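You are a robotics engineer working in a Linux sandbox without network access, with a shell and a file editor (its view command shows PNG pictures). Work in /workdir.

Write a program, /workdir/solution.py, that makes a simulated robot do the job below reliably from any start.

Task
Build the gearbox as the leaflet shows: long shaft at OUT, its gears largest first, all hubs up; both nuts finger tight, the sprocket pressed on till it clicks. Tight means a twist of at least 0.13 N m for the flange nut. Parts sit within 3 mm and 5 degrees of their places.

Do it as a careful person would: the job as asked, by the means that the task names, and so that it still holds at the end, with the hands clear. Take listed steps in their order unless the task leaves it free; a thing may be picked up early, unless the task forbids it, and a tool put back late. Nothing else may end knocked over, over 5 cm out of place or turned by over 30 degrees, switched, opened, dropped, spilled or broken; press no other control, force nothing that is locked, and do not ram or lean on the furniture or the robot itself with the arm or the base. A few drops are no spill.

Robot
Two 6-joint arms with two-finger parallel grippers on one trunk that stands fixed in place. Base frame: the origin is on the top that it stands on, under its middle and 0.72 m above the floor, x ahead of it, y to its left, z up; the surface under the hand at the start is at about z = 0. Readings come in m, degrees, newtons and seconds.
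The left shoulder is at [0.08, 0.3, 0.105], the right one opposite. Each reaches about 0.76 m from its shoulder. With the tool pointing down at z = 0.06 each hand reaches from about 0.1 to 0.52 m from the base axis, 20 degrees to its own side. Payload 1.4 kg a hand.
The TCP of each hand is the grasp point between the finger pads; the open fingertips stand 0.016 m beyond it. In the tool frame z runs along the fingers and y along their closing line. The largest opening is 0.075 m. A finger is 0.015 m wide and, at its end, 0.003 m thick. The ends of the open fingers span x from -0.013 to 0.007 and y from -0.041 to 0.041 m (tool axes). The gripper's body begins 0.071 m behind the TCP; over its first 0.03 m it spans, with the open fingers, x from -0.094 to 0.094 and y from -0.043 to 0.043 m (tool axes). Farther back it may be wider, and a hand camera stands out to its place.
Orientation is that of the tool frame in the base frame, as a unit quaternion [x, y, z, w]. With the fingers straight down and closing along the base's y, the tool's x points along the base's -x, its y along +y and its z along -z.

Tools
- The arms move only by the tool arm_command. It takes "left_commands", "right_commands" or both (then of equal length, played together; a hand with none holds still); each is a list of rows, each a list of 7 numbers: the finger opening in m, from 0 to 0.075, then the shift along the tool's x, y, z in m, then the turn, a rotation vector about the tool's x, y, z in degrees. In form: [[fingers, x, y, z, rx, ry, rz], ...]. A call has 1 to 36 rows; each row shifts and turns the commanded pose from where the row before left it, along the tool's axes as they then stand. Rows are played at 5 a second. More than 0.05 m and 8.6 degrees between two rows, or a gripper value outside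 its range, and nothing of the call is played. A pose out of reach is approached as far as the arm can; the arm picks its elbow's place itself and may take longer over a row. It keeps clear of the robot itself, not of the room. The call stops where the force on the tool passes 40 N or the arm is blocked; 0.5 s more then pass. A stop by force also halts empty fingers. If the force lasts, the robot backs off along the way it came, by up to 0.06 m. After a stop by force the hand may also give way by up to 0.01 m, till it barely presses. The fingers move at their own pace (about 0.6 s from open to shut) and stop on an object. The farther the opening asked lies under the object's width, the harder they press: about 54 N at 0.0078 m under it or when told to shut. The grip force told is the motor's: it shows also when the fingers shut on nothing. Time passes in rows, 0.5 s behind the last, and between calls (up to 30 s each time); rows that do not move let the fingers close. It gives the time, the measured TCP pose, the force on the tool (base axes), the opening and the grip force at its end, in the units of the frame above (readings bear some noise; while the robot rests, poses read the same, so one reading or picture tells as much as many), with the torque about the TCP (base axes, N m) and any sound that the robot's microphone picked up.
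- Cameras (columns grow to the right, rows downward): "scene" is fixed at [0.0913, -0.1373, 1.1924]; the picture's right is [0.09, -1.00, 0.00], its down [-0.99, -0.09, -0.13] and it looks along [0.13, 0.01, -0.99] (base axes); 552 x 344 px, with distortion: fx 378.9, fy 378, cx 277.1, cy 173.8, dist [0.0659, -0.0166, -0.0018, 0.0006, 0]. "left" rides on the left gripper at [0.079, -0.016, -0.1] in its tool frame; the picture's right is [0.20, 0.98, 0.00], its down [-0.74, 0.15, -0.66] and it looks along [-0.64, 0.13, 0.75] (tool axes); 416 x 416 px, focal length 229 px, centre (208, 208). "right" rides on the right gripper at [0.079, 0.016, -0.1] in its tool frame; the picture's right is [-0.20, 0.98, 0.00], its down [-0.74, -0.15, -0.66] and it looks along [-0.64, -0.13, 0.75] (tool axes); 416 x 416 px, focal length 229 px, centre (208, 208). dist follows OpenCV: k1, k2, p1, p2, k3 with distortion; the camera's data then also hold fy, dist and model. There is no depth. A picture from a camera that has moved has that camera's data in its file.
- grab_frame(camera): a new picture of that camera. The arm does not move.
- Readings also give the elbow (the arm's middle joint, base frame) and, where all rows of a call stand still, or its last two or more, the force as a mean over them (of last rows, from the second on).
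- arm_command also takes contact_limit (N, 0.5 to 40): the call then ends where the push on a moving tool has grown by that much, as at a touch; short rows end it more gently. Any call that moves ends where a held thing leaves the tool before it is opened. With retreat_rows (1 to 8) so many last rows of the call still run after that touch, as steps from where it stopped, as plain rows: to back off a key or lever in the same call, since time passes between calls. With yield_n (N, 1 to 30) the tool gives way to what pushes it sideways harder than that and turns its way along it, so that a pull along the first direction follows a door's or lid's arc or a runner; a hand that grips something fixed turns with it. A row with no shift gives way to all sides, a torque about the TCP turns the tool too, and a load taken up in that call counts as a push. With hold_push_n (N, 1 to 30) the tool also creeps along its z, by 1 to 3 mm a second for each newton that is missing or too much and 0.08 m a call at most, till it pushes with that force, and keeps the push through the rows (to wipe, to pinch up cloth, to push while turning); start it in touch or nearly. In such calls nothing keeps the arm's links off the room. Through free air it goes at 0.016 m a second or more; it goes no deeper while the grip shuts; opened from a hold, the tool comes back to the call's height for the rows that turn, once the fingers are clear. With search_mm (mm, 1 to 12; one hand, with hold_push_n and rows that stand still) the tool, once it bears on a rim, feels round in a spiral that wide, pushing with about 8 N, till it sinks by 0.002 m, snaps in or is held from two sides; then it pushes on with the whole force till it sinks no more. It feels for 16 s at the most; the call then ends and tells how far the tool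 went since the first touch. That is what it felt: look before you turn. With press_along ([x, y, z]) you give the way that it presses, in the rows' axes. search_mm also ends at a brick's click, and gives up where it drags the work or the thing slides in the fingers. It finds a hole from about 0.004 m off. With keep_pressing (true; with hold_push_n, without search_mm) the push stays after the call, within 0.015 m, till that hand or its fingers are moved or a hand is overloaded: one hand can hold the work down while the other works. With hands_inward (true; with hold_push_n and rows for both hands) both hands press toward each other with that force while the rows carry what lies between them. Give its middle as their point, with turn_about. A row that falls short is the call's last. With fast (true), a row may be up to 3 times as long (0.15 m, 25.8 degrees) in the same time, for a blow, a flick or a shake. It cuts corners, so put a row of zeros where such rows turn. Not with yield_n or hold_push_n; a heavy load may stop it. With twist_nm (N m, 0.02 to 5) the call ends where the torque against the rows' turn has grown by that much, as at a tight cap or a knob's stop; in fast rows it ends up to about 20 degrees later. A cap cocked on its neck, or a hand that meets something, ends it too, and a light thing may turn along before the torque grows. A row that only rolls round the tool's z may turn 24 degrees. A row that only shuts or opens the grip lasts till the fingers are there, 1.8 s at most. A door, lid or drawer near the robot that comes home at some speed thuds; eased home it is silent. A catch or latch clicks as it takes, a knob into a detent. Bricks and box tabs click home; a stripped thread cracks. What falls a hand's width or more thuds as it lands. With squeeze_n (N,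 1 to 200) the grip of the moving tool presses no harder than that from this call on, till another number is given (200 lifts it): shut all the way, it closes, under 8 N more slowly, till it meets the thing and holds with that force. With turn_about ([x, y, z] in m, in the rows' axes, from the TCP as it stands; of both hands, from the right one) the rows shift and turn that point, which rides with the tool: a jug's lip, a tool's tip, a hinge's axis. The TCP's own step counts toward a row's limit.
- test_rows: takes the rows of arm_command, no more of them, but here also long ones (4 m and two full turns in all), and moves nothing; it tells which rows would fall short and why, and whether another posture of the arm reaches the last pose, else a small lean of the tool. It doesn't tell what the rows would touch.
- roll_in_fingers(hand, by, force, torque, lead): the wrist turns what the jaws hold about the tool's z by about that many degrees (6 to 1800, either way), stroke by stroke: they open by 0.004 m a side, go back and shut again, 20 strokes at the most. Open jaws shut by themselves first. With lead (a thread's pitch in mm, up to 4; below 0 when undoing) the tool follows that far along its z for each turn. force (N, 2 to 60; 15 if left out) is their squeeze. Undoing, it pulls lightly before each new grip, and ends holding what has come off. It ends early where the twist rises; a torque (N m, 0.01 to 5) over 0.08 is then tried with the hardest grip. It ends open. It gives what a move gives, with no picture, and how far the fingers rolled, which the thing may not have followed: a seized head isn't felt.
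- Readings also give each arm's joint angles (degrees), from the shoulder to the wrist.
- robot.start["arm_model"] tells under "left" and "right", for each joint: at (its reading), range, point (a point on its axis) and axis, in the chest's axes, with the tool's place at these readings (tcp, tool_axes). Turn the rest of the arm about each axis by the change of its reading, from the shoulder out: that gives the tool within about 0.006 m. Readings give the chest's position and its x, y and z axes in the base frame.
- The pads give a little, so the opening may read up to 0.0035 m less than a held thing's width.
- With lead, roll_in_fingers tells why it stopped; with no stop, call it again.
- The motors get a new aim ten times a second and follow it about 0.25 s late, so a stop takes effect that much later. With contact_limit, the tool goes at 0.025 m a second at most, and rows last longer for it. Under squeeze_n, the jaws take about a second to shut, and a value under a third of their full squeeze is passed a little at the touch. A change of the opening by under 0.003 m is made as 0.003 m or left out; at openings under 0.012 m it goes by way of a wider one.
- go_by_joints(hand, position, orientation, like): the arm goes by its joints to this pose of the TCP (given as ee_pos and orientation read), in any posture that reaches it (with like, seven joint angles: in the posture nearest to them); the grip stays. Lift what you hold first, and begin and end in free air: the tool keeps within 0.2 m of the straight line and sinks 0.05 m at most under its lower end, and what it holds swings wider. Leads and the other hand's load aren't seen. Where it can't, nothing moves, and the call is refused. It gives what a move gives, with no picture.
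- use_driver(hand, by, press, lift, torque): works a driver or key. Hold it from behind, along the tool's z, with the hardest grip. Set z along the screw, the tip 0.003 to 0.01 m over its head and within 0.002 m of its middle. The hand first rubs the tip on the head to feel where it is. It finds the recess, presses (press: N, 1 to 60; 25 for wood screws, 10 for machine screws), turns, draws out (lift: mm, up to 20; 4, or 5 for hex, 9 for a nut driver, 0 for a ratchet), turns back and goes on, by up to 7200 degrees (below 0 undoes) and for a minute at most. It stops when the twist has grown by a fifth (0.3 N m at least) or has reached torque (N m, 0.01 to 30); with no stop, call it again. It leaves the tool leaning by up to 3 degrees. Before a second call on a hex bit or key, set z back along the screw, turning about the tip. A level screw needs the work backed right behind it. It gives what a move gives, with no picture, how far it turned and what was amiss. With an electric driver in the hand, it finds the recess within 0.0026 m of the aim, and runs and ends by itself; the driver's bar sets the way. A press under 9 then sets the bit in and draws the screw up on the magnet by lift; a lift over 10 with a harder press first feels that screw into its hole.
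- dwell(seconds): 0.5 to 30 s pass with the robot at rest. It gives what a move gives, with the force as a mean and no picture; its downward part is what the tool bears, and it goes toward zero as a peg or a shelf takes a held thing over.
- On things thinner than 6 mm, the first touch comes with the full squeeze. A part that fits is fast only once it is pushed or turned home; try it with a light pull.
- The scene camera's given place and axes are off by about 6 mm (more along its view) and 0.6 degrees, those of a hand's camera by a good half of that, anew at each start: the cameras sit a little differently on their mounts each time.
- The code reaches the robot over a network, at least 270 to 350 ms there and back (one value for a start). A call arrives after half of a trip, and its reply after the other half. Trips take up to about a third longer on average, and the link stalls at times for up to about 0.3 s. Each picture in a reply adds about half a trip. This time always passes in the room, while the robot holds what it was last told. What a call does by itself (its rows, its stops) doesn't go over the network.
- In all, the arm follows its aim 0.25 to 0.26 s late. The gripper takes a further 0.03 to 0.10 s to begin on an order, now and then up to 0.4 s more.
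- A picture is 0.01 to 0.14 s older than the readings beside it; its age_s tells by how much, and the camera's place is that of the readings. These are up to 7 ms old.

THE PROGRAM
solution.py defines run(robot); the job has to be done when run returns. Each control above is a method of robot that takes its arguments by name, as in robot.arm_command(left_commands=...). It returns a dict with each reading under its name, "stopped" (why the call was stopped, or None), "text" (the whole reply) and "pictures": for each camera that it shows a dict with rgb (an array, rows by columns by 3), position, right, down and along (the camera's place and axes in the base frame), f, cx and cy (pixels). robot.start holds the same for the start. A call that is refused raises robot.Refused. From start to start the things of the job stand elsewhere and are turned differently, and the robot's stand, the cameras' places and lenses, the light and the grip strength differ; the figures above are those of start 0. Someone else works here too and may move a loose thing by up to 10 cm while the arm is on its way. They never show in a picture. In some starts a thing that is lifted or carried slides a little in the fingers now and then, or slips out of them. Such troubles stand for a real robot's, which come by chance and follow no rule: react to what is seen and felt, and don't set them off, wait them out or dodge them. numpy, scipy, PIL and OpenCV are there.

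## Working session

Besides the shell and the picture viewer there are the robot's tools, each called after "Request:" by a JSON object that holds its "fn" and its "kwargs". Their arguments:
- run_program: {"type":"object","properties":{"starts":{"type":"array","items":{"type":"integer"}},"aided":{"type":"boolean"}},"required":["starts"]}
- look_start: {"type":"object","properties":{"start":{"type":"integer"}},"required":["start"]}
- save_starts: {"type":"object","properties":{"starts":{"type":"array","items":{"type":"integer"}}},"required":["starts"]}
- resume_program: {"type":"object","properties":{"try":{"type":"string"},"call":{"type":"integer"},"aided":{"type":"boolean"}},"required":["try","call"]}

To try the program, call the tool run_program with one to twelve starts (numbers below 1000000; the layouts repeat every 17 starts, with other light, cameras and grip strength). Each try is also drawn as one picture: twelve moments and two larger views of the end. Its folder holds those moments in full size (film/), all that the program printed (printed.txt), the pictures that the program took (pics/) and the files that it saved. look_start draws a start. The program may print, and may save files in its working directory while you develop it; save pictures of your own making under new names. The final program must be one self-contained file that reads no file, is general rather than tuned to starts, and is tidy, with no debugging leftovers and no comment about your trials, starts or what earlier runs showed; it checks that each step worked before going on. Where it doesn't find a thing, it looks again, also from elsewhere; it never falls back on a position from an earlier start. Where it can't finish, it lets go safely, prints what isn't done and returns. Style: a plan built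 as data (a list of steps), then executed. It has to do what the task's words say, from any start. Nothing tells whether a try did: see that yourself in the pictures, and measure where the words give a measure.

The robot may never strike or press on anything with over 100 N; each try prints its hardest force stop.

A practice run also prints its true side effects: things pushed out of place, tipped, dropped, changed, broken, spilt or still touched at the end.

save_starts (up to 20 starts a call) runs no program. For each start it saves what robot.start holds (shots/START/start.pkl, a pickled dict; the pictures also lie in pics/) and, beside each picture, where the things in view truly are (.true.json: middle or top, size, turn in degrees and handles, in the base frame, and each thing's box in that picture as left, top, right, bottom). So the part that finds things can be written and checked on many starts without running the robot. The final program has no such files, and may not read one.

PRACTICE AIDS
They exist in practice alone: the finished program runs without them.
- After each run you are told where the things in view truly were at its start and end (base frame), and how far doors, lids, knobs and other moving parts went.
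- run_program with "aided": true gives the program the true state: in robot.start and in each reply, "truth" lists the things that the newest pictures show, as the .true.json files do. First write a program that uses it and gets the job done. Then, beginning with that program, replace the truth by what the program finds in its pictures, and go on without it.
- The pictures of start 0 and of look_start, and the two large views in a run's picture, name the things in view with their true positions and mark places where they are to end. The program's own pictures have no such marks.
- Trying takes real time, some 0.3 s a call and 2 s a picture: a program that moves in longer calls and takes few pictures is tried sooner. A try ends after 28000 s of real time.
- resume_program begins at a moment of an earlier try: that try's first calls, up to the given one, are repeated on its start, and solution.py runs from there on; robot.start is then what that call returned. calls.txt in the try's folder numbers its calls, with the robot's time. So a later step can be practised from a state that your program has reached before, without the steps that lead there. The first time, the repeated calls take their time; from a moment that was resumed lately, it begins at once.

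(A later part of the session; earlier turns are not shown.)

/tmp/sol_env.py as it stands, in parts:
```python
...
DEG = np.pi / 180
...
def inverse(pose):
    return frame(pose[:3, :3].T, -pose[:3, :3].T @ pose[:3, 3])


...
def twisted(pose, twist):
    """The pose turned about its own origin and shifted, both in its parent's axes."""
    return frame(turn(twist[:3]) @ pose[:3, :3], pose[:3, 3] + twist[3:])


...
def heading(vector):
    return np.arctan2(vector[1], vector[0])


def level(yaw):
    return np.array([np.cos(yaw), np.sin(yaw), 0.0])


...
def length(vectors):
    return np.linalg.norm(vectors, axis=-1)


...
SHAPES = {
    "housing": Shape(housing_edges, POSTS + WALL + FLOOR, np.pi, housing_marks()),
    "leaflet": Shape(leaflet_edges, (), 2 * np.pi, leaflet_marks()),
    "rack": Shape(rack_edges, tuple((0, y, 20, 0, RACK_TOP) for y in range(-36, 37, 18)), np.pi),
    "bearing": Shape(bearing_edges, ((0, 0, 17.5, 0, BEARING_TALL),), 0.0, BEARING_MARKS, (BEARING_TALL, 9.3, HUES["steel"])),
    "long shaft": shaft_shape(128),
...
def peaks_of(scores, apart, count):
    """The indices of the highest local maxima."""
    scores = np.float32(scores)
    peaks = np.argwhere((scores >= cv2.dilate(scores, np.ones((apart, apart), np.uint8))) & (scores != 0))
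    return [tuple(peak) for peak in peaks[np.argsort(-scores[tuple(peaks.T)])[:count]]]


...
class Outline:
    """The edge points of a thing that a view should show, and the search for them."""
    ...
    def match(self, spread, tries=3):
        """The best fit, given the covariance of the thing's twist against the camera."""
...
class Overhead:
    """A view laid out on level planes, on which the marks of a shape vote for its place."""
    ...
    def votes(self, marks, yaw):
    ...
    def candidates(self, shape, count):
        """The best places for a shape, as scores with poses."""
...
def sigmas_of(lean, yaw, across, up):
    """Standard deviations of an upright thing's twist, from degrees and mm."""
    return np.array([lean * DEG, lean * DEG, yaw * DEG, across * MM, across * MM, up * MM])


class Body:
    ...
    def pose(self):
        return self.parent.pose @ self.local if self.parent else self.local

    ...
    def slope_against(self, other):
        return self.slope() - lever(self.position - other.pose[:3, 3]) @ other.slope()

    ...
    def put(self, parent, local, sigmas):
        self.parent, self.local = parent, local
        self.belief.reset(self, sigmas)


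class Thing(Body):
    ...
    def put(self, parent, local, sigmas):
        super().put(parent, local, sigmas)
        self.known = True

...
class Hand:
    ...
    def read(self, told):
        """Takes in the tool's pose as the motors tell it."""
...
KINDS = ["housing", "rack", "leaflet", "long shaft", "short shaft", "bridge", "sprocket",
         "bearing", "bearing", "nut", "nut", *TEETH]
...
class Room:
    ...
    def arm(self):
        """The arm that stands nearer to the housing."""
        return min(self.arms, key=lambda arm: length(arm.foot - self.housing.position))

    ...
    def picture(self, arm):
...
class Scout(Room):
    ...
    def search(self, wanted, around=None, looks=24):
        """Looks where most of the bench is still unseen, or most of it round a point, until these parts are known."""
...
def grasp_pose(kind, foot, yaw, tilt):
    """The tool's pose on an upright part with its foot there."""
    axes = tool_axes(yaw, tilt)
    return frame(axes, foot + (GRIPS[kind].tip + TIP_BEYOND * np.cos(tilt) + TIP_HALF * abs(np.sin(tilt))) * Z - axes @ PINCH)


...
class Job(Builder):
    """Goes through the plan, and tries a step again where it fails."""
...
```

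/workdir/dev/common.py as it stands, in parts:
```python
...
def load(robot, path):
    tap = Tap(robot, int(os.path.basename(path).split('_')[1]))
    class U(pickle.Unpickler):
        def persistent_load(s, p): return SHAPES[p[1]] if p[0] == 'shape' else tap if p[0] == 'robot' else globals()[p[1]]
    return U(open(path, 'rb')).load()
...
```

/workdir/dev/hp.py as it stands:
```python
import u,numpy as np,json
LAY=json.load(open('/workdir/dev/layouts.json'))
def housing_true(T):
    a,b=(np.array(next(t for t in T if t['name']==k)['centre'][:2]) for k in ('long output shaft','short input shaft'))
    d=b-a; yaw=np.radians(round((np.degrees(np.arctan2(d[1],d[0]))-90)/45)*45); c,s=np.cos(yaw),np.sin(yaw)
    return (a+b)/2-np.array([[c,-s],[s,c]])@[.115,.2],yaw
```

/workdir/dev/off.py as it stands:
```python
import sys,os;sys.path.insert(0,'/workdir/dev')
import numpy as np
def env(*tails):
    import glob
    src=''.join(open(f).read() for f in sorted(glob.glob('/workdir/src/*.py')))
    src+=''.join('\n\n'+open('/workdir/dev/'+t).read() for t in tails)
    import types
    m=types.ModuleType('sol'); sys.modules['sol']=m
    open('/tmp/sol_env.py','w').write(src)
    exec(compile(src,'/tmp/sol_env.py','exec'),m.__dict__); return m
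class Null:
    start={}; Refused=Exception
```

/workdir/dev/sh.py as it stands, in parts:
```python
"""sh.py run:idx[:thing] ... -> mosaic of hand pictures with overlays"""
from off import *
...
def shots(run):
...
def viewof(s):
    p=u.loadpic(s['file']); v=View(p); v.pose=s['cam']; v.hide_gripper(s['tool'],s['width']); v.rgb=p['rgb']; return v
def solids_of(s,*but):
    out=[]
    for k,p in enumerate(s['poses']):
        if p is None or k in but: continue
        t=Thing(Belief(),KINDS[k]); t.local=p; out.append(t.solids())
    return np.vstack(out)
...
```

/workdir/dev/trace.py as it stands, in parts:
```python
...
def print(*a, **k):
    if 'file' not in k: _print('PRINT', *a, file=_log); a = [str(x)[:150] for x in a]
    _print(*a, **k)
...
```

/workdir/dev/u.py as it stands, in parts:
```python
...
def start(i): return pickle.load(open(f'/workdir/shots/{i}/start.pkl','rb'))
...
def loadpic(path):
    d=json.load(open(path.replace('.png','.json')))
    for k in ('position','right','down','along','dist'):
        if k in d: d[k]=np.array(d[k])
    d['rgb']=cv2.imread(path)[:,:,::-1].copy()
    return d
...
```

```bash
cd /workdir; cat > dev/t26.py <<'E'
from sh import *
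import collections
R=collections.defaultdict(list)
for run in sorted(os.listdir('/workdir/runs')):
    if not run.startswith('021') or not os.path.exists('/workdir/runs/'+run+'/shots.pkl'): continue
    try: S=shots(run)
    except Exception as e: continue
    for i,s in enumerate(S):
        k=s.get('held')
        if not k or S[i-1].get('held')==k or S[i-1].get('held') or 'poses' not in S[i-1] or S[i-1]['poses'][k] is None: continue
        if i+1>=len(S) or S[i+1].get('held')!=k: continue
        kind=KINDS[k]; p=S[i-1]
        if p['poses'][k][2,3]>.015: continue
        def free(s,lean):
            v=viewof(s); m=Outline(v,SHAPES[kind],s['poses'][k],solids_of(s,k)).match(np.diag(sigmas_of(lean,3,4,4)**2))
            return twisted(s['poses'][k],m.twist) if m else s['poses'][k]
        pre=free(p,.3)[2,3]-p['poses'][k][2,3]
        loc=inverse(S[i+1]['tool'])@free(S[i+1],1)
        tilt=np.arctan2(-loc[0,2],-loc[2,2])
        nominal=inverse(grasp_pose(kind,np.zeros(3),0,tilt))
        tip=inverse(loc)[2,3]-inverse(nominal)[2,3]
        R[kind.split()[-1]].append((tip*1e3,-pre*1e3))
for k,v in R.items():
    v=np.array(v); print(k,len(v),'grip err',v[:,0].mean().round(1),v[:,0].std().round(1),'range',v[:,0].min().round(1),v[:,0].max().round(1),' after free z',(v[:,0]-v[:,1]).mean().round(1),(v[:,0]-v[:,1]).std().round(1))
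E
cd dev; python t26.py
```

```text
bearing 18 grip err -1.9 1.2 range -3.5 0.3  after free z -1.4 1.3
shaft 9 grip err -1.7 1.0 range -3.7 -0.2  after free z -1.2 1.0
gear 32 grip err -0.6 1.3 range -4.8 1.2  after free z -0.4 1.5
bridge 4 grip err 0.3 1.0 range -1.1 1.7  after free z 0.4 1.0
nut 8 grip err 0.2 0.8 range -0.8 1.9  after free z -0.8 1.2
sprocket 4 grip err 1.5 2.7 range -0.7 6.0  after free z 1.6 2.6
```

```bash
cd /workdir; python - <<'E'
import glob,re,os
for d in sorted(glob.glob('runs/*')):
    f=d+'/replies.txt'
    if not os.path.exists(f): continue
    L=open(f).read().split('\n')
    for i,l in enumerate(L):
        m=re.search(r"'stopped': ('|\")(.*?)\1",l)
        if m and ('slip' in m[2] or 'left' in m[2] or 'lost' in m[2] or 'leave' in m[2]) and 'twist' not in m[2]:
            pos=re.search(r"ee_pos': (\[.*?\])",l); w=re.search(r"_width': ([\d.]+)",L[i-1]); p0=re.search(r"ee_pos': (\[.*?\])",L[i-1])
            print(d[5:],l[:48],m[2][:90],'from',p0 and p0[1],'to',pos and pos[1],'w',w and w[1], re.search(r"'heard': [^,]*",l) and re.search(r"'heard': [^,]*",l)[0])
E
cat dev/sum.py dev/ed.py dev/build.py
```

```text
007_start8 43 arm_command {'left_commands': 9, 'contact_lim stopped in row 4 (left hand): the force on the tool changed by as much as was asked; the c from [0.3311, 0.3885, 0.023] to [0.3312, 0.3893, 0.0207] w 0.03 None
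007_start8 77 arm_command {'left_commands': 10, 'contact_li stopped in row 7 (left hand): the force on the tool changed by as much as was asked; the c from [0.3303, 0.389, 0.0296] to [0.3295, 0.3889, 0.0228] w 0.03 None
011_start8 46 arm_command {'left_commands': 12} {'stopped': stopped in row 5 (left hand): the held thing left the tool; the commanded pose is now the  from [0.5223, 0.2306, 0.0242] to [0.4881, 0.2149, 0.1071] w 0.0335 None
012_start8 42 arm_command {'left_commands': 12} {'stopped': stopped in row 6 (left hand): the held thing left the tool; the commanded pose is now the  from [0.5217, 0.2312, 0.023] to [0.4793, 0.2139, 0.1] w 0.0335 None
014_start1 24 arm_command {'right_commands': 26} {'stopped' stopped in row 4 (right hand): the held thing left the tool; the commanded pose is now the from [0.5168, -0.1778, 0.0181] to [0.5091, -0.1765, 0.094] w 0.0335 None
015_start11 271 arm_command {'left_commands': 16, 'twist_nm' stopped in row 5 (left hand): the torque grew by the amount asked; the commanded pose is n from [0.3452, 0.1966, 0.1402] to [0.3444, 0.1968, 0.1397] w 0.014 None
015_start25 178 arm_command {'left_commands': 16, 'twist_nm' stopped in row 3 (left hand): the torque grew by the amount asked; the commanded pose is n from [0.3957, 0.244, 0.1436] to [0.3958, 0.2446, 0.1437] w 0.0092 None
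015_start25 213 arm_command {'left_commands': 17} {'stopped' stopped in row 5 (left hand): the held thing left the tool; the commanded pose is now the  from [0.2174, -0.0098, 0.031] to [0.2169, -0.0051, 0.1509] w 0.0265 None
015_start4 258 arm_command {'left_commands': 16, 'twist_nm' stopped in row 3 (left hand): the torque grew by the amount asked; the commanded pose is n from [0.3938, 0.2476, 0.1374] to [0.3936, 0.2486, 0.137] w 0.014 None
016_start1 142 arm_command {'right_commands': 20} {'stopped stopped in row 4 (right hand): the held thing left the tool; the commanded pose is now the from [0.1852, -0.0186, 0.0271] to [0.1842, -0.0206, 0.1268] w 0.0249 None
016_start11 437 arm_command {'left_commands': 16, 'twist_nm' stopped in row 2 (left hand): the torque grew by the amount asked; the commanded pose is n from [0.3464, 0.1976, 0.1504] to [0.3467, 0.1988, 0.1506] w 0.0091 None
016_start11 441 arm_command {'left_commands': 16, 'twist_nm' stopped in row 2 (left hand): the torque grew by the amount asked; the commanded pose is n from [0.3448, 0.1966, 0.1503] to [0.3449, 0.1968, 0.1503] w 0.0091 None
016_start11 445 arm_command {'left_commands': 16, 'twist_nm' stopped in row 2 (left hand): the torque grew by the amount asked; the commanded pose is n from [0.344, 0.1954, 0.15] to [0.3438, 0.1952, 0.1501] w 0.0091 None
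016_start11 449 arm_command {'left_commands': 16, 'twist_nm' stopped in row 2 (left hand): the torque grew by the amount asked; the commanded pose is n from [0.3438, 0.1954, 0.1497] to [0.3437, 0.1953, 0.1497] w 0.0091 None
016_start11 453 arm_command {'left_commands': 16, 'twist_nm' stopped in row 2 (left hand): the torque grew by the amount asked; the commanded pose is n from [0.3431, 0.1949, 0.1491] to [0.3428, 0.1945, 0.1491] w 0.0091 None
016_start11 457 arm_command {'left_commands': 16, 'twist_nm' stopped in row 2 (left hand): the torque grew by the amount asked; the commanded pose is n from [0.3428, 0.1949, 0.1492] to [0.3429, 0.1952, 0.1492] w 0.0091 None
016_start11 461 arm_command {'left_commands': 16, 'twist_nm' stopped in row 2 (left hand): the torque grew by the amount asked; the commanded pose is n from [0.3435, 0.1959, 0.1495] to [0.3426, 0.195, 0.1495] w 0.0091 None
016_start11 465 arm_command {'left_commands': 16, 'twist_nm' stopped in row 2 (left hand): the torque grew by the amount asked; the commanded pose is n from [0.3429, 0.1952, 0.1493] to [0.3429, 0.1959, 0.1492] w 0.0091 None
016_start11 469 arm_command {'left_commands': 16, 'twist_nm' stopped in row 2 (left hand): the torque grew by the amount asked; the commanded pose is n from [0.3434, 0.1956, 0.1491] to [0.3437, 0.1962, 0.1494] w 0.0091 None
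016_start11 473 arm_command {'left_commands': 16, 'twist_nm' stopped in row 2 (left hand): the torque grew by the amount asked; the commanded pose is n from [0.3438, 0.1955, 0.1499] to [0.3437, 0.1964, 0.1498] w 0.0091 None
016_start11 477 arm_command {'left_commands': 16, 'twist_nm' stopped in row 2 (left hand): the torque grew by the amount asked; the commanded pose is n from [0.3438, 0.1957, 0.1494] to [0.3438, 0.1958, 0.1494] w 0.0091 None
016_start11 481 arm_command {'left_commands': 16, 'twist_nm' stopped in row 2 (left hand): the torque grew by the amount asked; the commanded pose is n from [0.3441, 0.1955, 0.1495] to [0.344, 0.1963, 0.1495] w 0.0091 None
016_start11 485 arm_command {'left_commands': 15, 'twist_nm' stopped in row 2 (left hand): the torque grew by the amount asked; the commanded pose is n from [0.3432, 0.1951, 0.1493] to [0.3432, 0.1953, 0.1493] w 0.0091 None
016_start11 489 arm_command {'left_commands': 15, 'twist_nm' stopped in row 2 (left hand): the torque grew by the amount asked; the commanded pose is n from [0.3429, 0.1954, 0.1498] to [0.3427, 0.1953, 0.1498] w 0.0091 None
016_start11 493 arm_command {'left_commands': 15, 'twist_nm' stopped in row 2 (left hand): the torque grew by the amount asked; the commanded pose is n from [0.3425, 0.1948, 0.1498] to [0.3427, 0.1956, 0.1498] w 0.0091 None
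016_start11 497 arm_command {'left_commands': 15, 'twist_nm' stopped in row 2 (left hand): the torque grew by the amount asked; the commanded pose is n from [0.3432, 0.1959, 0.15] to [0.3431, 0.1961, 0.1499] w 0.0091 None
016_start11 501 arm_command {'left_commands': 15, 'twist_nm' stopped in row 2 (left hand): the torque grew by the amount asked; the commanded pose is n from [0.3429, 0.1961, 0.1496] to [0.3428, 0.1962, 0.1497] w 0.0091 None
016_start11 505 arm_command {'left_commands': 15, 'twist_nm' stopped in row 2 (left hand): the torque grew by the amount asked; the commanded pose is n from [0.3428, 0.196, 0.1494] to [0.3428, 0.1962, 0.1494] w 0.0091 None
016_start11 509 arm_command {'left_commands': 15, 'twist_nm' stopped in row 2 (left hand): the torque grew by the amount asked; the commanded pose is n from [0.343, 0.196, 0.1496] to [0.3428, 0.1959, 0.1495] w 0.0091 None
016_start11 513 arm_command {'left_commands': 15, 'twist_nm' stopped in row 2 (left hand): the torque grew by the amount asked; the commanded pose is n from [0.3422, 0.1951, 0.1492] to [0.3424, 0.1961, 0.1491] w 0.0091 None
016_start11 517 arm_command {'left_commands': 15, 'twist_nm' stopped in row 2 (left hand): the torque grew by the amount asked; the commanded pose is n from [0.3428, 0.196, 0.149] to [0.343, 0.1967, 0.1489] w 0.0091 None
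016_start11 521 arm_command {'left_commands': 14, 'twist_nm' stopped in row 2 (left hand): the torque grew by the amount asked; the commanded pose is n from [0.3424, 0.196, 0.1499] to [0.3422, 0.1959, 0.1499] w 0.0091 None
016_start11 525 arm_command {'left_commands': 14, 'twist_nm' stopped in row 2 (left hand): the torque grew by the amount asked; the commanded pose is n from [0.3422, 0.1962, 0.1499] to [0.342, 0.1962, 0.1498] w 0.0091 None
016_start11 529 arm_command {'left_commands': 14, 'twist_nm' stopped in row 2 (left hand): the torque grew by the amount asked; the commanded pose is n from [0.3426, 0.1964, 0.1496] to [0.3425, 0.1965, 0.1496] w 0.0091 None
016_start11 533 arm_command {'left_commands': 14, 'twist_nm' stopped in row 2 (left hand): the torque grew by the amount asked; the commanded pose is n from [0.3425, 0.1958, 0.1493] to [0.3425, 0.1966, 0.1494] w 0.0091 None
016_start11 537 arm_command {'left_commands': 14, 'twist_nm' stopped in row 2 (left hand): the torque grew by the amount asked; the commanded pose is n from [0.3428, 0.1963, 0.1492] to [0.3428, 0.1963, 0.1492] w 0.0091 None
016_start11 541 arm_command {'left_commands': 14, 'twist_nm' stopped in row 2 (left hand): the torque grew by the amount asked; the commanded pose is n from [0.3419, 0.196, 0.1493] to [0.342, 0.1965, 0.1493] w 0.0091 None
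016_start11 545 arm_command {'left_commands': 13, 'twist_nm' stopped in row 3 (left hand): the torque grew by the amount asked; the commanded pose is n from [0.3414, 0.1957, 0.1499] to [0.3414, 0.196, 0.1499] w 0.0091 None
016_start11 549 arm_command {'left_commands': 13, 'twist_nm' stopped in row 2 (left hand): the torque grew by the amount asked; the commanded pose is n from [0.3416, 0.1958, 0.1498] to [0.3421, 0.1973, 0.1496] w 0.0091 None
016_start11 553 arm_command {'left_commands': 13, 'twist_nm' stopped in row 2 (left hand): the torque grew by the amount asked; the commanded pose is n from [0.3414, 0.1964, 0.1497] to [0.3414, 0.1967, 0.1497] w 0.0091 None
016_start11 557 arm_command {'left_commands': 13, 'twist_nm' stopped in row 2 (left hand): the torque grew by the amount asked; the commanded pose is n from [0.3418, 0.1963, 0.1496] to [0.3419, 0.197, 0.1495] w 0.0091 None
016_start11 561 arm_command {'left_commands': 13, 'twist_nm' stopped in row 2 (left hand): the torque grew by the amount asked; the commanded pose is n from [0.3422, 0.1968, 0.1495] to [0.3423, 0.1962, 0.1495] w 0.0091 None
016_start11 565 arm_command {'left_commands': 13, 'twist_nm' stopped in row 2 (left hand): the torque grew by the amount asked; the commanded pose is n from [0.3409, 0.1963, 0.1496] to [0.3408, 0.1959, 0.1496] w 0.0091 None
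016_start11 569 arm_command {'left_commands': 13, 'twist_nm' stopped in row 2 (left hand): the torque grew by the amount asked; the commanded pose is n from [0.3412, 0.196, 0.1499] to [0.3412, 0.1961, 0.1498] w 0.0091 None
016_start11 573 arm_command {'left_commands': 13, 'twist_nm' stopped in row 2 (left hand): the torque grew by the amount asked; the commanded pose is n from [0.3411, 0.1961, 0.1497] to [0.3416, 0.1969, 0.1497] w 0.0091 None
016_start11 577 arm_command {'left_commands': 13, 'twist_nm' stopped in row 2 (left hand): the torque grew by the amount asked; the commanded pose is n from [0.3413, 0.1963, 0.1495] to [0.3415, 0.1967, 0.1497] w 0.0091 None
016_start11 581 arm_command {'left_commands': 13, 'twist_nm' stopped in row 2 (left hand): the torque grew by the amount asked; the commanded pose is n from [0.3415, 0.1965, 0.1496] to [0.3416, 0.1969, 0.1496] w 0.0091 None
016_start11 585 arm_command {'left_commands': 13, 'twist_nm' stopped in row 2 (left hand): the torque grew by the amount asked; the commanded pose is n from [0.3414, 0.1964, 0.1496] to [0.3413, 0.1963, 0.1496] w 0.0091 None
016_start11 589 arm_command {'left_commands': 13, 'twist_nm' stopped in row 2 (left hand): the torque grew by the amount asked; the commanded pose is n from [0.3416, 0.1964, 0.15] to [0.3417, 0.1965, 0.1501] w 0.0091 None
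016_start8 25 arm_command {'left_commands': 23} {'stopped': stopped in row 17 (left hand): the held thing left the tool; the commanded pose is now the from [0.4044, 0.3468, 0.024] to [0.3953, 0.1464, 0.1903] w 0.0335 'heard': 'thud'
019_start1 472 arm_command {'right_commands': 17, 'twist_nm stopped in row 8 (right hand): the held thing left the tool; the commanded pose is now the from [0.3984, -0.1627, 0.1481] to [0.3949, -0.1627, 0.1497] w 0.0138 None
019_start1 581 arm_command {'right_commands': 17, 'twist_nm stopped in row 16 (right hand): the held thing left the tool; the commanded pose is now th from [0.3929, -0.333, 0.1468] to [0.3921, -0.3282, 0.151] w 0.0138 None
019_start8 197 arm_command {'left_commands': 17} {'stopped' stopped in row 5 (left hand): the held thing left the tool; the commanded pose is now the  from [0.2793, -0.0989, 0.0406] to [0.2792, -0.0975, 0.1491] w 0.025 None
019_start8 490 arm_command {'left_commands': 16, 'twist_nm' stopped in row 10 (left hand): the torque grew by the amount asked; the commanded pose is  from [0.3902, 0.2389, 0.1441] to [0.3892, 0.2477, 0.1446] w 0.014 None
019_start8 494 arm_command {'left_commands': 16, 'twist_nm' stopped in row 3 (left hand): the torque grew by the amount asked; the commanded pose is n from [0.3929, 0.2429, 0.1469] to [0.3926, 0.2426, 0.147] w 0.014 None
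019_start8 579 arm_command {'left_commands': 16, 'twist_nm' stopped in row 11 (left hand): the torque grew by the amount asked; the commanded pose is  from [0.3941, 0.0613, 0.1533] to [0.3968, 0.0622, 0.154] w 0.014 None
019_start8 583 arm_command {'left_commands': 15, 'twist_nm' stopped in row 3 (left hand): the torque grew by the amount asked; the commanded pose is n from [0.3917, 0.0606, 0.1528] to [0.3927, 0.0616, 0.1526] w 0.014 None
021_start17 525 arm_command {'right_commands': 28} {'stopped stopped in row 6 (right hand): the held thing left the tool; the commanded pose is now the from [0.3593, -0.403, 0.0189] to [0.3601, -0.4042, 0.1715] w 0.0335 None
021_start19 87 arm_command {'left_commands': 19} {'stopped': stopped in row 5 (left hand): the held thing left the tool; the commanded pose is now the  from [0.6474, 0.4139, 0.0233] to [0.6123, 0.431, 0.0909] w 0.0335 None
021_start19 173 arm_command {'left_commands': 18} {'stopped' stopped in row 4 (left hand): the held thing left the tool; the commanded pose is now the  from [0.5063, 0.3341, 0.0991] to [0.5075, 0.3345, 0.1776] w 0.014 None
021_start22 485 arm_command {'left_commands': 16, 'twist_nm' stopped in row 10 (left hand): the torque grew by the amount asked; the commanded pose is  from [0.3949, 0.2474, 0.1419] to [0.3943, 0.2493, 0.1416] w 0.014 None
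021_start22 489 arm_command {'left_commands': 15, 'twist_nm' stopped in row 2 (left hand): the torque grew by the amount asked; the commanded pose is n from [0.3931, 0.2461, 0.1411] to [0.3929, 0.2465, 0.1411] w 0.014 None
021_start22 573 arm_command {'left_commands': 16, 'twist_nm' stopped in row 11 (left hand): the torque grew by the amount asked; the commanded pose is  from [0.4, 0.0753, 0.1454] to [0.3999, 0.0707, 0.1449] w 0.0139 None
021_start22 577 arm_command {'left_commands': 16, 'twist_nm' stopped in row 3 (left hand): the torque grew by the amount asked; the commanded pose is n from [0.3942, 0.0727, 0.1417] to [0.3938, 0.0726, 0.1417] w 0.014 None
021_start23 108 arm_command {'left_commands': 23} {'stopped' stopped in row 5 (left hand): the held thing left the tool; the commanded pose is now the  from [0.6716, 0.4036, 0.0204] to [0.6727, 0.4043, 0.131] w 0.0333 None
021_start24 214 arm_command {'right_commands': 21} {'stopped stopped in row 6 (right hand): the held thing left the tool; the commanded pose is now the from [0.1519, -0.5437, 0.0236] to [0.1814, -0.5373, 0.1303] w 0.025 None
021_start30 343 arm_command {'right_commands': 16} {'stopped stopped in row 9 (right hand): the held thing left the tool; the commanded pose is now the from [0.5541, -0.3502, 0.0317] to [0.5123, -0.2849, 0.1818] w 0.0248 'heard': 'thud'
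021_start30 468 arm_command {'right_commands': 17, 'twist_nm stopped in row 3 (right hand): the held thing left the tool; the commanded pose is now the from [0.317, -0.1121, 0.1552] to [0.3217, -0.1085, 0.157] w 0.0137 None
021_start30 587 arm_command {'right_commands': 17, 'twist_nm stopped in row 4 (right hand): the held thing left the tool; the commanded pose is now the from [0.4408, -0.2318, 0.155] to [0.4416, -0.2292, 0.1557] w 0.0137 None
021_start31 437 arm_command {'left_commands': 16, 'twist_nm' stopped in row 11 (left hand): the torque grew by the amount asked; the commanded pose is  from [0.3883, 0.1793, 0.1466] to [0.3898, 0.1748, 0.1473] w 0.0139 None
021_start31 441 arm_command {'left_commands': 16, 'twist_nm' stopped in row 3 (left hand): the torque grew by the amount asked; the commanded pose is n from [0.3837, 0.1757, 0.1444] to [0.3842, 0.1765, 0.1445] w 0.014 None
021_start31 527 arm_command {'left_commands': 16, 'twist_nm' stopped in row 10 (left hand): the torque grew by the amount asked; the commanded pose is  from [0.2568, 0.0482, 0.1464] to [0.257, 0.0492, 0.1462] w 0.014 None
021_start31 531 arm_command {'left_commands': 15, 'twist_nm' stopped in row 3 (left hand): the torque grew by the amount asked; the commanded pose is n from [0.256, 0.0484, 0.1461] to [0.2565, 0.0489, 0.146] w 0.014 None
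"""sum.py RUN : one block a start"""
import sys,glob,re,os
for d in sorted(glob.glob('/workdir/runs/%s_*'%sys.argv[1]),key=lambda d:int(d.split('start')[1])):
    if not os.path.exists(d+'/log.txt'): print(d,'no log'); continue
    L=open(d+'/log.txt').read().split('\n'); st=[l for l in L if l.startswith('==')]; n=int(d.split('start')[1])
    print('#',os.path.basename(d),'L%d'%(n%17),'steps',len(st),'survey',st and st[0].split()[-3],'last',st and ' '.join(st[-1].split()[-3:]))
    cur='';seen=0
    for l in L:
        if l.startswith('=='): cur=l[3:].split(' on the')[0][:18]
        if l.startswith('   !!') or l.startswith('   ~~') and ('heard' in l or 'None' not in l) or l.startswith('PRINT') and ('Not done' in l or 'built' in l):
            seen+=1
            if seen<=int((sys.argv+[9])[2]) or l.startswith('PRINT'): print('  ',cur,'|',re.sub(r'\s+',' ',l)[:150])
def sub(f,a,b,n=1):
    import glob
    f=glob.glob('/workdir/src/'+f+'*')[0]; s=open(f).read(); assert s.count(a)>=1,(f,a); assert n==0 or s.count(a)==n,(f,a,s.count(a)); open(f,'w').write(s.replace(a,b))
def cut(f,a,b,new):
    """replaces from a up to (not including) b"""
    import glob
    f=glob.glob('/workdir/src/'+f+'*')[0]; s=open(f).read(); assert s.count(a)==1,(f,a,s.count(a)); i=s.index(a); j=s.index(b,i+1) if b else len(s); open(f,'w').write(s[:i]+new+s[j:])
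import glob,sys
src=''.join(open(f).read() for f in sorted(glob.glob('/workdir/src/*.py')))
open('/workdir/dev/core.py','w').write(src)
out=src+''.join('\n\n'+open('/workdir/dev/'+t).read() for t in sys.argv[1:])
open('/workdir/solution.py','w').write(out)
```

```bash
cd /workdir; cat > dev/t27.py <<'E'
import pickle,os,numpy as np
for run,n in (('014_start1',24),('015_start25',213),('016_start1',142),('016_start8',25),('019_start8',197),('021_start17',525),('021_start19',87),('021_start19',173),('021_start23',108),('021_start24',214),('021_start30',343)):
    f='/workdir/runs/%s/shots.pkl'%run
    if not os.path.exists(f): print(run,'none'); continue
    S=pickle.load(open(f,'rb')); off=S[0]['n']-1 if S[0]['n']>30 else 0
    before={};after={}
    idx=None
    for i,s in enumerate(S):
        for t in s.get('truth') or []:
            if s['n']<n: before[t['name'],t.get('id')]=t
        if s['n']>n and idx is None: idx=i
    if idx is None: print(run,'no later',S[0]['n'],S[-1]['n']); continue
    old=[(t['name'],np.array(t['centre'])) for s in S[:idx] for t in s.get('truth') or []]
    out={}
    for s in S[idx:idx+4]:
        for t in s.get('truth') or []:
            d=min([np.linalg.norm(c-t['centre']) for nm,c in old if nm==t['name']] or [9])
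            if d>.0015: out.setdefault(t['name'],(t['centre'],t['tilt'],round(d,3)))
    print(run,n,'shot',idx+1,out)
E
python dev/t27.py; cd dev; python sh.py 4 208 1 021_start19:46:n 021_start19:48:n 021_start23:28:n 021_start23:30:n 2>&1 | tail -1
```

```text
014_start1 24 shot 10 {'ball bearing': ([0.517, -0.185, 0.006], 0, np.float64(0.004))}
015_start25 213 shot 55 {'drive sprocket': ([0.232, 0.011, 0.008], 0, np.float64(0.011))}
016_start1 142 shot 34 {'small red-hubbed gear': ([0.192, -0.023, 0.01], 0, np.float64(0.021))}
016_start8 no later 3 21
019_start8 197 shot 57 {'large red-hubbed gear': ([0.274, -0.089, 0.01], 0, np.float64(0.012))}
021_start17 no later 6 522
021_start19 87 shot 28 {'ball bearing': ([0.647, 0.417, 0.006], 0, np.float64(0.009))}
021_start19 173 shot 48 {'long output shaft': ([0.554, 0.327, 0.029], 89, np.float64(0.06))}
021_start23 108 shot 40 {'ball bearing': ([0.681, 0.385, 0.018], 90, np.float64(0.023))}
021_start24 214 shot 52 {'large red-hubbed gear': ([0.138, -0.561, 0.01], 0, np.float64(0.006))}
021_start30 343 shot 87 {'small green-hubbed gear': ([0.54, -0.325, 0.01], 0, np.float64(0.03))}
```

```bash
cd /workdir/dev; python sh.py 4 208 1 021_start19:48:n 021_start19:49:n 021_start19:50:n 021_start19:52:n 021_start23:40:n 021_start23:41:n 021_start23:42:n 021_start23:43:n 2>&1 | tail -1; cat u.py | head -40
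```

```text
import numpy as np,cv2,pickle,json,glob
np.set_printoptions(precision=4,suppress=True,linewidth=170)
def start(i): return pickle.load(open(f'/workdir/shots/{i}/start.pkl','rb'))
def truth(i): return json.load(open(f'/workdir/shots/{i}/pics/000_scene.true.json'))['things']
def loadpic(path):
    d=json.load(open(path.replace('.png','.json')))
    for k in ('position','right','down','along','dist'):
        if k in d: d[k]=np.array(d[k])
    d['rgb']=cv2.imread(path)[:,:,::-1].copy()
    return d
def proj(c,P):
    R=np.array([c['right'],c['down'],c['along']]);X=(P-c['position'])@R.T
    x=X[...,0]/X[...,2];y=X[...,1]/X[...,2]
    if 'dist' in c:
        k1,k2,p1,p2,k3=c['dist'];r=x*x+y*y;g=1+k1*r+k2*r*r+k3*r**3
        x,y=x*g+2*p1*x*y+p2*(r+2*x*x),y*g+p1*(r+2*y*y)+2*p2*x*y
    return np.stack([c['f']*x+c['cx'],c.get('fy',c['f'])*y+c['cy']],-1)
def mosaic(ims,n,path='/workdir/v/b.png',rgb=True):
    ims=list(ims)
    H=max(i.shape[0] for i in ims);W=max(i.shape[1] for i in ims)
    ims=[np.pad(i if i.ndim==3 else np.dstack([i]*3),((0,H-i.shape[0]),(0,W-i.shape[1]),(0,0))) for i in ims]
    while len(ims)%n: ims.append(ims[0]*0)
    m=np.vstack([np.hstack(ims[r:r+n]) for r in range(0,len(ims),n)])
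    cv2.imwrite(path,m[:,:,::-1] if rgb else m)
```

View /workdir/v/b.png

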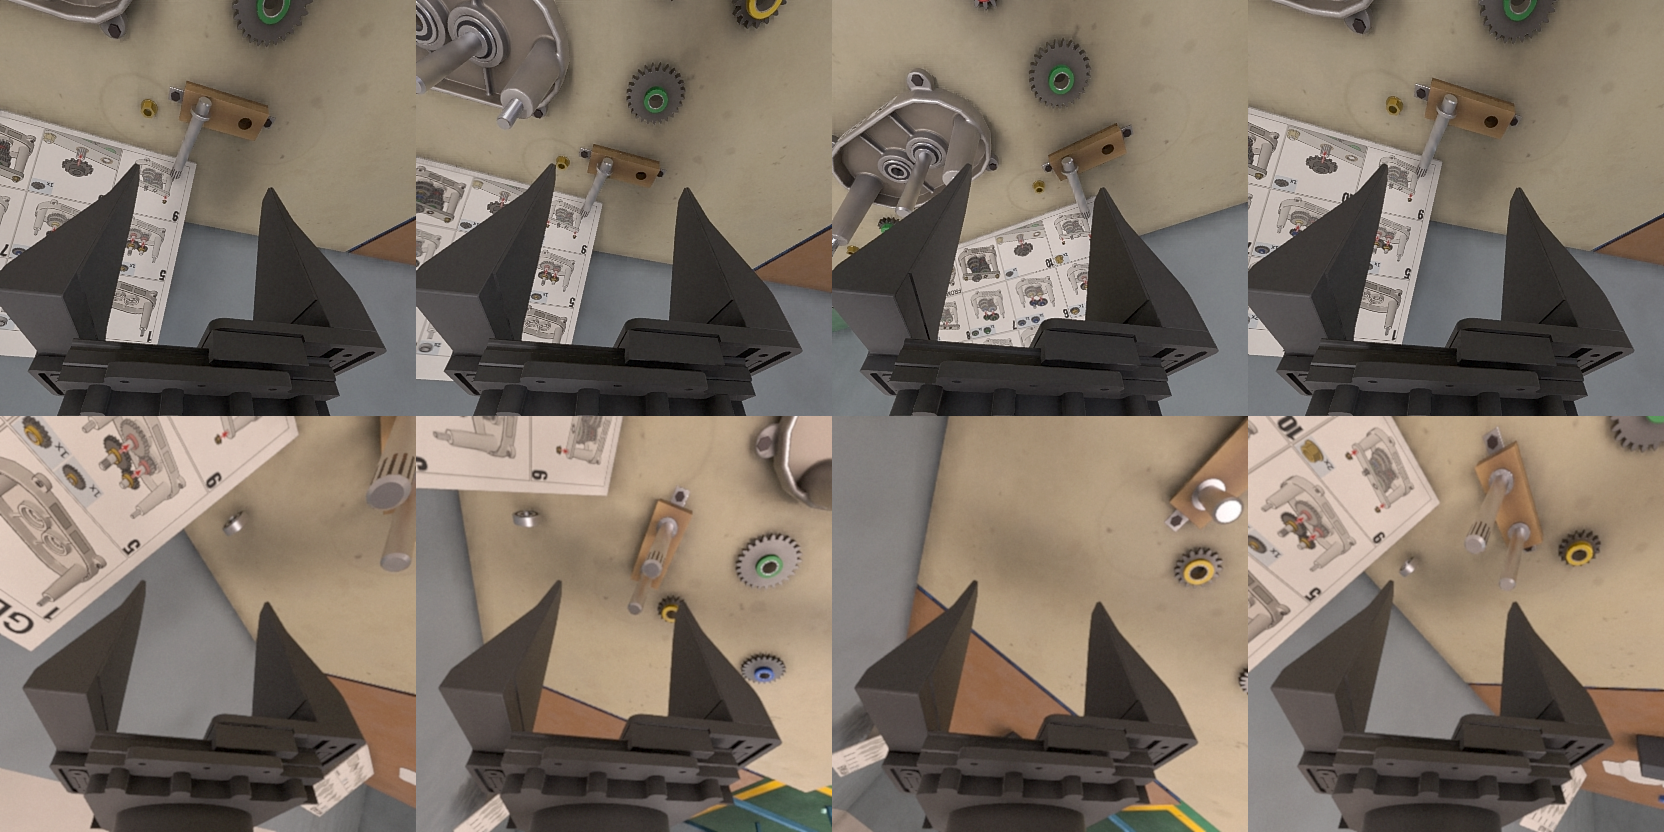

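```bash
cd /workdir/dev; python - <<'E'
import pickle
S=pickle.load(open('/workdir/runs/021_start19/shots.pkl','rb'))
print([t for t in S[47]['truth'] if 'long' in t['name']])
S=pickle.load(open('/workdir/runs/021_start23/shots.pkl','rb'))
print([t for t in S[39]['truth'] if 'bearing' in t['name']][:1])
print([t for t in S[40]['truth'] if 'gear' in t['name']][:1])
E
cat t25.py | head -30; cat fake.py | head -60; cat fk.sh
```

```text
[{'name': 'long output shaft', 'centre': [0.554, 0.327, 0.029], 'size': [0.024, 0.024, 0.128], 'yaw': -96.0, 'tilt': 89, 'foot_top_z': [0.015, 0.044]}]
[{'name': 'ball bearing', 'centre': [0.681, 0.385, 0.018], 'size': [0.035, 0.035, 0.011], 'yaw': 12.0, 'tilt': 90, 'foot_top_z': [-0.003, 0.038]}]
[{'name': 'small red-hubbed gear', 'centre': [0.145, 0.248, 0.01], 'size': [0.04, 0.039, 0.019], 'yaw': 4.0, 'tilt': 0, 'foot_top_z': [0.0, 0.019]}]
from off import *
import u,glob,cv2,hp
os.chdir('/tmp'); globals().update({k:v for k,v in vars(env()).items() if not k.startswith('__')})
ims=[]
for run in sys.argv[1:]:
  H,y=hp.housing_true(hp.LAY[str(int(run.split('start')[1])%17)])
  for k,f in enumerate(sorted(glob.glob('/workdir/runs/'+run+'/pics/*scene.png'))[1:4]):
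    p=u.loadpic(f); o=Overhead(View(p),[.4,0],.66,.004); c=o.candidates(SHAPES['housing'],3); l=o.candidates(SHAPES['leaflet'],4)
    print(run,[(round(s,2),int(length(q[:2,3]-H)*1e3),int(wrap(heading(q[:3,0])-y,np.pi)/DEG)) for s,q in c],[(round(s,2),(inverse(upright([*H,0],y))@q)[:2,3].round(2).tolist(),int(wrap(heading(q[:3,0])-y)/DEG)) for s,q in l[:2]])
    if k==0: ims.append(p['rgb'])
u.mosaic(ims,3)
"""kinematic stand-in for the robot: checks the planner on all layouts"""
from off import *
import u, time, hp
os.makedirs('/tmp/fk',exist_ok=True); os.chdir('/tmp/fk'); M=env('common.py'); globals().update({k:v for k,v in vars(M).items() if not k.startswith('__')})
class Fake:
    Refused=RuntimeError
    def __init__(s,i):
        s.start=u.start(i); s.t=0; s.n=0; s.truth=hp.LAY[str(i)]
        s.L={k:Linkage(s.start,k) for k in SIDES}
        s.P={k:frame(Rotation.from_quat(s.start[k+'_orientation']).as_matrix(),s.start[k+'_ee_pos']) for k in SIDES}
    def arm_command(s,**a):
        side='left' if 'left_commands' in a else 'right'; rows=a[side+'_commands']; stop=None
        for r in rows:
            p=s.P[side]@frame(turn(np.array(r[4:])*DEG),r[1:4]); s.t+=.2
            if s.L[side].slack(s.L[side].solve(p))<-.5*DEG: stop='out of reach %s'%(s.L[side].solve(p)/DEG).round(); break
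            s.P[side]=p
        s.t+=.9; s.n+=1; p=s.P[side]
        return {'stopped':stop,side+'_width':rows[-1][0] or s.w,side+'_orientation':Rotation.from_matrix(p[:3,:3]).as_quat(),side+'_ee_pos':p[:3,3],side+'_contact_force':[0,0,0],side+'_torque':[0,0,0],'heard':'click'}
def setup(i,seed):
    rb=Fake(i); rb.w=0; room=Job(rb); by_truth(room,rb.truth); rng=np.random.default_rng(seed)
    for a in room.arms:
        if seed: a.errors[0]=rng.normal(0,2.8,6)*DEG; a.correct(np.zeros(24))
        room.draw_in(a); room.choose_rest(a)
    return rb,room
def trial(i,seed):
    rb,room=setup(i,seed); picks=[]
    def look(arm,*th): rb.t+=.4; return [True]*len(th)
    room.look=look; M.log=lambda *a:0; M.rel=M.tr=M.sounds=lambda *a:0
    co=room.close_on
    def close(arm,th): rb.w=GRIPS[th.kind].width; g=room.leeway(arm,arm.pose); picks.append('%s%d'%(arm.side[0],round(np.arctan2(arm.pose[2,0],-arm.pose[2,2])/DEG))+('(%d)'%(g*1e3) if g<.02 else '')); co(arm,th)
    room.close_on=close; sa=room.slide_attitude
    def att(arm,th,end):
        r=sa(arm,th,end)
        if r: picks.append('<%s %s>%s %s>'%(arm.side[0],mm(th.position[:2]).round(),mm(end[:2]).round(),(np.array(r)/[DEG,DEG,DEG,MM]).round()))
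        return r
    room.slide_attitude=att
    out=[]; t0=time.process_time()
    for st in PLAN:
        th=room.choose(st.kind); picks.clear()
        try: st.fit(room,th,st.y,st.z); out.append('+'.join(picks))
        except Trouble as e:
            out.append('[%s %s: %s]'%(st.kind,mm(th.position[:2]),str(e)[-45:]))
            for a in room.arms: a.held=None
            for a in room.arms:
                p=rb.P[a.side]=room.rests[a]; a.read(p); a.aim=p
        th.put(room.housing,upright(np.array([0,st.y,st.z])*MM),sigmas_of(1,1,1,1)); room.fitted.append(th)
    print(i,seed,'t=%d cpu=%d'%(rb.t,time.process_time()-t0),' '.join(out),flush=True)
if __name__=='__main__':
    for i in eval(sys.argv[1]): trial(i,int(sys.argv[2]) and int(sys.argv[2])*100+i)
#!/bin/bash
cd /workdir/dev; export OMP_NUM_THREADS=1 OPENBLAS_NUM_THREADS=1; (timeout 550 python fake.py "range(0,17,2)" $1 > /tmp/f0.txt 2>&1 & timeout 550 python fake.py "range(1,17,2)" $1 > /tmp/f1.txt 2>&1; wait); cat /tmp/f0.txt /tmp/f1.txt
```

```bash
cd /workdir/dev; cat > t28.py <<'E'
from sh import *
import hp,time
runs=[r for r in sorted(os.listdir('/workdir/runs')) if r[:3] in ('017','019','021') and os.path.exists('/workdir/runs/'+r+'/shots.pkl')]
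for run in runs:
    try: S=shots(run)
    except Exception: continue
    if len(S)<7: continue
    n=int(run.split('start')[1]); H,y=hp.housing_true(hp.LAY[str(n%17)]); out=[]
    for s in (S[0],S[1],S[3]):
        rb=Null(); rb.start=u.start(n%17); room=Job(rb); arm=room.arms[s['side']=='right']
        p=u.loadpic(s['file']); rb.grab_frame=lambda camera:{'pictures':{camera:p}}
        v=room.picture(arm); t0=time.time()
        o=Overhead(v,arm.foot+.36*level(heading(arm.pose[:3,3]-arm.foot)),.28,.004); c=o.candidates(SHAPES['housing'],5); res=[]
        for sc,q in c:
            room.housing.put(None,q,sigmas_of(.02,4,60,.1)); sl=room.housing.slope_against(arm.camera)
            m=Outline(v,SHAPES['housing'],q,[]).match(np.diag(sigmas_of(4,4,8,15)**2))
            res.append((sc,m.share if m else 0,m.count if m else 0,length(q[:2,3]-H)<.09))
        good=[r for r in res if r[3]]; bad=[r for r in res if not r[3]]
        g=max(good,key=lambda r:r[1],default=(0,0,0,0)); b=max(bad,key=lambda r:r[1],default=(0,0,0,0))
        out.append('%s d%.2f ok %d v%.2f s%.2f n%d| bad v%.2f s%.2f'%(s['side'][0],length(H-arm.foot[:2]),res.index(g) if good else -1,*g[:3],max([r[0] for r in bad] or [0]),b[1]))
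    print(run[2:],' ;; '.join(out),flush=True)
E
python t28.py
```

```text
7_start0 l d0.64 ok 0 v0.46 s0.81 n517| bad v0.27 s0.12 ;; l d0.64 ok 0 v0.42 s0.81 n485| bad v0.25 s0.15 ;; r d0.34 ok 0 v0.66 s0.91 n430| bad v0.00 s0.00
7_start1 l d0.64 ok 4 v0.22 s0.34 n427| bad v0.00 s0.00 ;; l d0.64 ok 2 v0.23 s0.22 n447| bad v0.00 s0.00 ;; r d0.34 ok 0 v0.51 s0.88 n440| bad v0.00 s0.00
7_start13 l d0.57 ok 3 v0.27 s0.77 n439| bad v0.26 s0.14 ;; l d0.57 ok 1 v0.31 s0.81 n330| bad v0.28 s0.18 ;; r d0.34 ok 4 v0.27 s0.81 n465| bad v0.27 s0.17
7_start14 r d0.49 ok 0 v0.41 s0.32 n438| bad v0.29 s0.27 ;; r d0.49 ok 0 v0.32 s0.30 n456| bad v0.00 s0.00 ;; l d0.32 ok 0 v0.52 s0.89 n422| bad v0.27 s0.13
7_start8 r d0.57 ok 0 v0.45 s0.77 n478| bad v0.29 s0.13 ;; r d0.57 ok 0 v0.64 s0.78 n520| bad v0.00 s0.00 ;; l d0.36 ok 0 v0.43 s0.88 n446| bad v0.00 s0.00
7_start9 r d0.53 ok 0 v0.51 s0.77 n404| bad v0.31 s0.22 ;; r d0.53 ok 0 v0.45 s0.75 n403| bad v0.29 s0.15 ;; l d0.38 ok 0 v0.54 s0.83 n468| bad v0.26 s0.33
9_start1 l d0.64 ok 2 v0.23 s0.77 n464| bad v0.00 s0.00 ;; l d0.64 ok 1 v0.24 s0.31 n502| bad v0.00 s0.00 ;; r d0.34 ok 0 v0.52 s0.90 n438| bad v0.00 s0.00
9_start11 r d0.50 ok 0 v0.62 s0.73 n494| bad v0.00 s0.00 ;; r d0.50 ok 0 v0.58 s0.77 n487| bad v0.00 s0.00 ;; l d0.34 ok 0 v0.66 s0.85 n445| bad v0.34 s0.40
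9_start13 l d0.57 ok 3 v0.27 s0.77 n439| bad v0.00 s0.00 ;; l d0.57 ok 2 v0.29 s0.48 n346| bad v0.26 s0.12 ;; r d0.34 ok 0 v0.51 s0.80 n464| bad v0.26 s0.15
9_start14 r d0.49 ok 0 v0.37 s0.33 n421| bad v0.28 s0.19 ;; r d0.49 ok 0 v0.32 s0.33 n397| bad v0.30 s0.15 ;; l d0.32 ok 0 v0.52 s0.88 n421| bad v0.26 s0.13
9_start3 r d0.50 ok 2 v0.29 s0.31 n430| bad v0.00 s0.00 ;; r d0.50 ok 0 v0.30 s0.32 n484| bad v0.27 s0.28 ;; l d0.34 ok 0 v0.63 s0.84 n435| bad v0.31 s0.18
9_start8 r d0.57 ok 0 v0.45 s0.78 n480| bad v0.29 s0.34 ;; r d0.57 ok 0 v0.60 s0.81 n493| bad v0.00 s0.00 ;; l d0.36 ok 0 v0.44 s0.88 n447| bad v0.00 s0.00
1_start17 l d0.64 ok 0 v0.44 s0.77 n510| bad v0.28 s0.12 ;; l d0.64 ok 2 v0.28 s0.77 n490| bad v0.26 s0.13 ;; r d0.34 ok 0 v0.62 s0.88 n427| bad v0.28 s0.28
1_start19 r d0.57 ok 0 v0.41 s0.78 n514| bad v0.00 s0.00 ;; r d0.57 ok 0 v0.44 s0.79 n504| bad v0.28 s0.12 ;; l d0.36 ok 0 v0.66 s0.90 n422| bad v0.26 s0.24
1_start22 r d0.57 ok 0 v0.46 s0.72 n454| bad v0.25 s0.19 ;; r d0.57 ok 0 v0.55 s0.76 n496| bad v0.27 s0.22 ;; l d0.36 ok 0 v0.61 s0.86 n454| bad v0.26 s0.15
1_start23 r d0.57 ok 1 v0.28 s0.81 n482| bad v0.00 s0.00 ;; r d0.57 ok 2 v0.27 s0.48 n504| bad v0.00 s0.00 ;; l d0.36 ok 0 v0.65 s0.81 n429| bad v0.00 s0.00
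1_start24 l d0.64 ok 4 v0.24 s0.34 n459| bad v0.26 s0.14 ;; l d0.64 ok 1 v0.28 s0.83 n493| bad v0.24 s0.13 ;; r d0.34 ok 0 v0.47 s0.87 n434| bad v0.28 s0.12
1_start30 l d0.57 ok 4 v0.27 s0.73 n428| bad v0.00 s0.00 ;; l d0.57 ok 1 v0.30 s0.47 n302| bad v0.26 s0.11 ;; r d0.34 ok 0 v0.49 s0.87 n476| bad v0.00 s0.00
1_start31 r d0.49 ok 4 v0.27 s0.32 n398| bad v0.30 s0.23 ;; r d0.49 ok 4 v0.30 s0.46 n421| bad v0.30 s0.12 ;; l d0.32 ok 0 v0.55 s0.87 n431| bad v0.00 s0.00
```

```bash
cd /workdir/dev; cat > t29.py <<'E'
from sh import *
import hp,time
runs=[r for r in sorted(os.listdir('/workdir/runs')) if r[:3] in ('017','019','021') and os.path.exists('/workdir/runs/'+r+'/shots.pkl')]
for run in runs:
    try: S=shots(run)
    except Exception: continue
    if len(S)<7: continue
    old=inverse(S[6]['poses'][0])@S[6]['poses'][2]; O=[]
    for s in S[:7]:
        v=viewof(s); v.pose=inverse(s['poses'][0])@s['cam']; O.append(Overhead(v,[.22,0],.45,.004))
    out=[]
    for sel in (O[3:],O):
        best=[]
        for yaw in np.arange(-20,21,1.5)*DEG:
            vt=sum(o.votes(SHAPES['leaflet'].marks,yaw) for o in sel)/len(sel); g=O[0].grid
            vt[(abs(g[...,0]-.23)>.1)|(abs(g[...,1])>.2)]=0
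            for pk in peaks_of(vt,15,3): best.append((vt[pk],g[pk],yaw))
        best.sort(key=lambda b:-b[0]); b=best[0]; r=next(x for x in best if length(x[1]-b[1])>.03)
        out.append('%.2f d %s %.0f | rival %.2f %s'%(b[0],((b[1]-old[:3,3])[:2]*1e3).round(),(b[2]-heading(old[:3,0]))/DEG,r[0],((r[1]-b[1])[:2]*1e3).round()))
    print(run[2:],' ;; '.join(out),flush=True)
E
python t29.py
```

```text
7_start0 0.45 d [6. 2.] -1 | rival 0.37 [ 8. 76.] ;; 0.44 d [ 6. -2.] -1 | rival 0.34 [ 8. 80.]
7_start1 0.54 d [-2. -2.] -1 | rival 0.39 [ 0. 52.] ;; 0.48 d [ 2. -2.] -1 | rival 0.34 [-4. 52.]
7_start13 0.44 d [4. 0.] -2 | rival 0.32 [ -4. -64.] ;; 0.45 d [-0.  4.] -2 | rival 0.35 [  0. -68.]
7_start14 0.44 d [1. 0.] -1 | rival 0.31 [ 4. 72.] ;; 0.45 d [1. 4.] -1 | rival 0.34 [  0. -72.]
7_start8 0.44 d [-3.  5.] 3 | rival 0.37 [  0. -68.] ;; 0.44 d [-3.  5.] 3 | rival 0.35 [  0. -68.]
7_start9 0.41 d [ 8. 11.] 3 | rival 0.34 [ -8. 176.] ;; 0.41 d [ 8. 15.] 3 | rival 0.35 [-4. 68.]
9_start1 0.53 d [ 2. -2.] -1 | rival 0.36 [-4. 52.] ;; 0.47 d [ 2. -2.] -1 | rival 0.34 [-4. 76.]
9_start11 0.55 d [ 6. -2.] 1 | rival 0.40 [-4. 76.] ;; 0.47 d [ 6. -2.] 1 | rival 0.36 [-4. 52.]
9_start13 0.44 d [4. 0.] -2 | rival 0.33 [ 0. 60.] ;; 0.46 d [-0.  4.] -2 | rival 0.35 [  0. -72.]
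9_start14 0.45 d [1. 0.] -1 | rival 0.32 [  0. -68.] ;; 0.45 d [1. 4.] -1 | rival 0.33 [  0. -72.]
9_start3 0.47 d [-8.  4.] 3 | rival 0.39 [  4. -68.] ;; 0.43 d [-4.  4.] 3 | rival 0.35 [  4. -72.]
9_start8 0.44 d [-3.  5.] 3 | rival 0.37 [  0. -48.] ;; 0.44 d [-3.  5.] 3 | rival 0.35 [  0. -64.]
1_start17 0.47 d [2. 2.] -1 | rival 0.38 [ -8. -68.] ;; 0.45 d [2. 2.] -1 | rival 0.34 [ -8. -68.]
1_start19 0.48 d [6. 2.] -0 | rival 0.40 [ 0. 76.] ;; 0.42 d [6. 6.] -0 | rival 0.37 [ 0. 72.]
1_start22 0.51 d [-2. -8.] -2 | rival 0.38 [ 4. 72.] ;; 0.47 d [-2. -8.] -2 | rival 0.35 [  0. -72.]
1_start23 0.44 d [ 6. -2.] 1 | rival 0.35 [-4. 72.] ;; 0.40 d [ 6. -2.] 2 | rival 0.34 [ 0. 72.]
1_start24 0.50 d [2. 2.] 1 | rival 0.40 [ -4. -68.] ;; 0.47 d [6. 2.] 1 | rival 0.36 [ 8. 76.]
1_start30 0.46 d [9. 4.] -2 | rival 0.33 [ 0. 52.] ;; 0.45 d [5. 4.] -2 | rival 0.34 [  0. -56.]
1_start31 0.52 d [1. 4.] -2 | rival 0.37 [ 4. 68.] ;; 0.45 d [-3.  4.] -2 | rival 0.37 [ 4. 56.]
```

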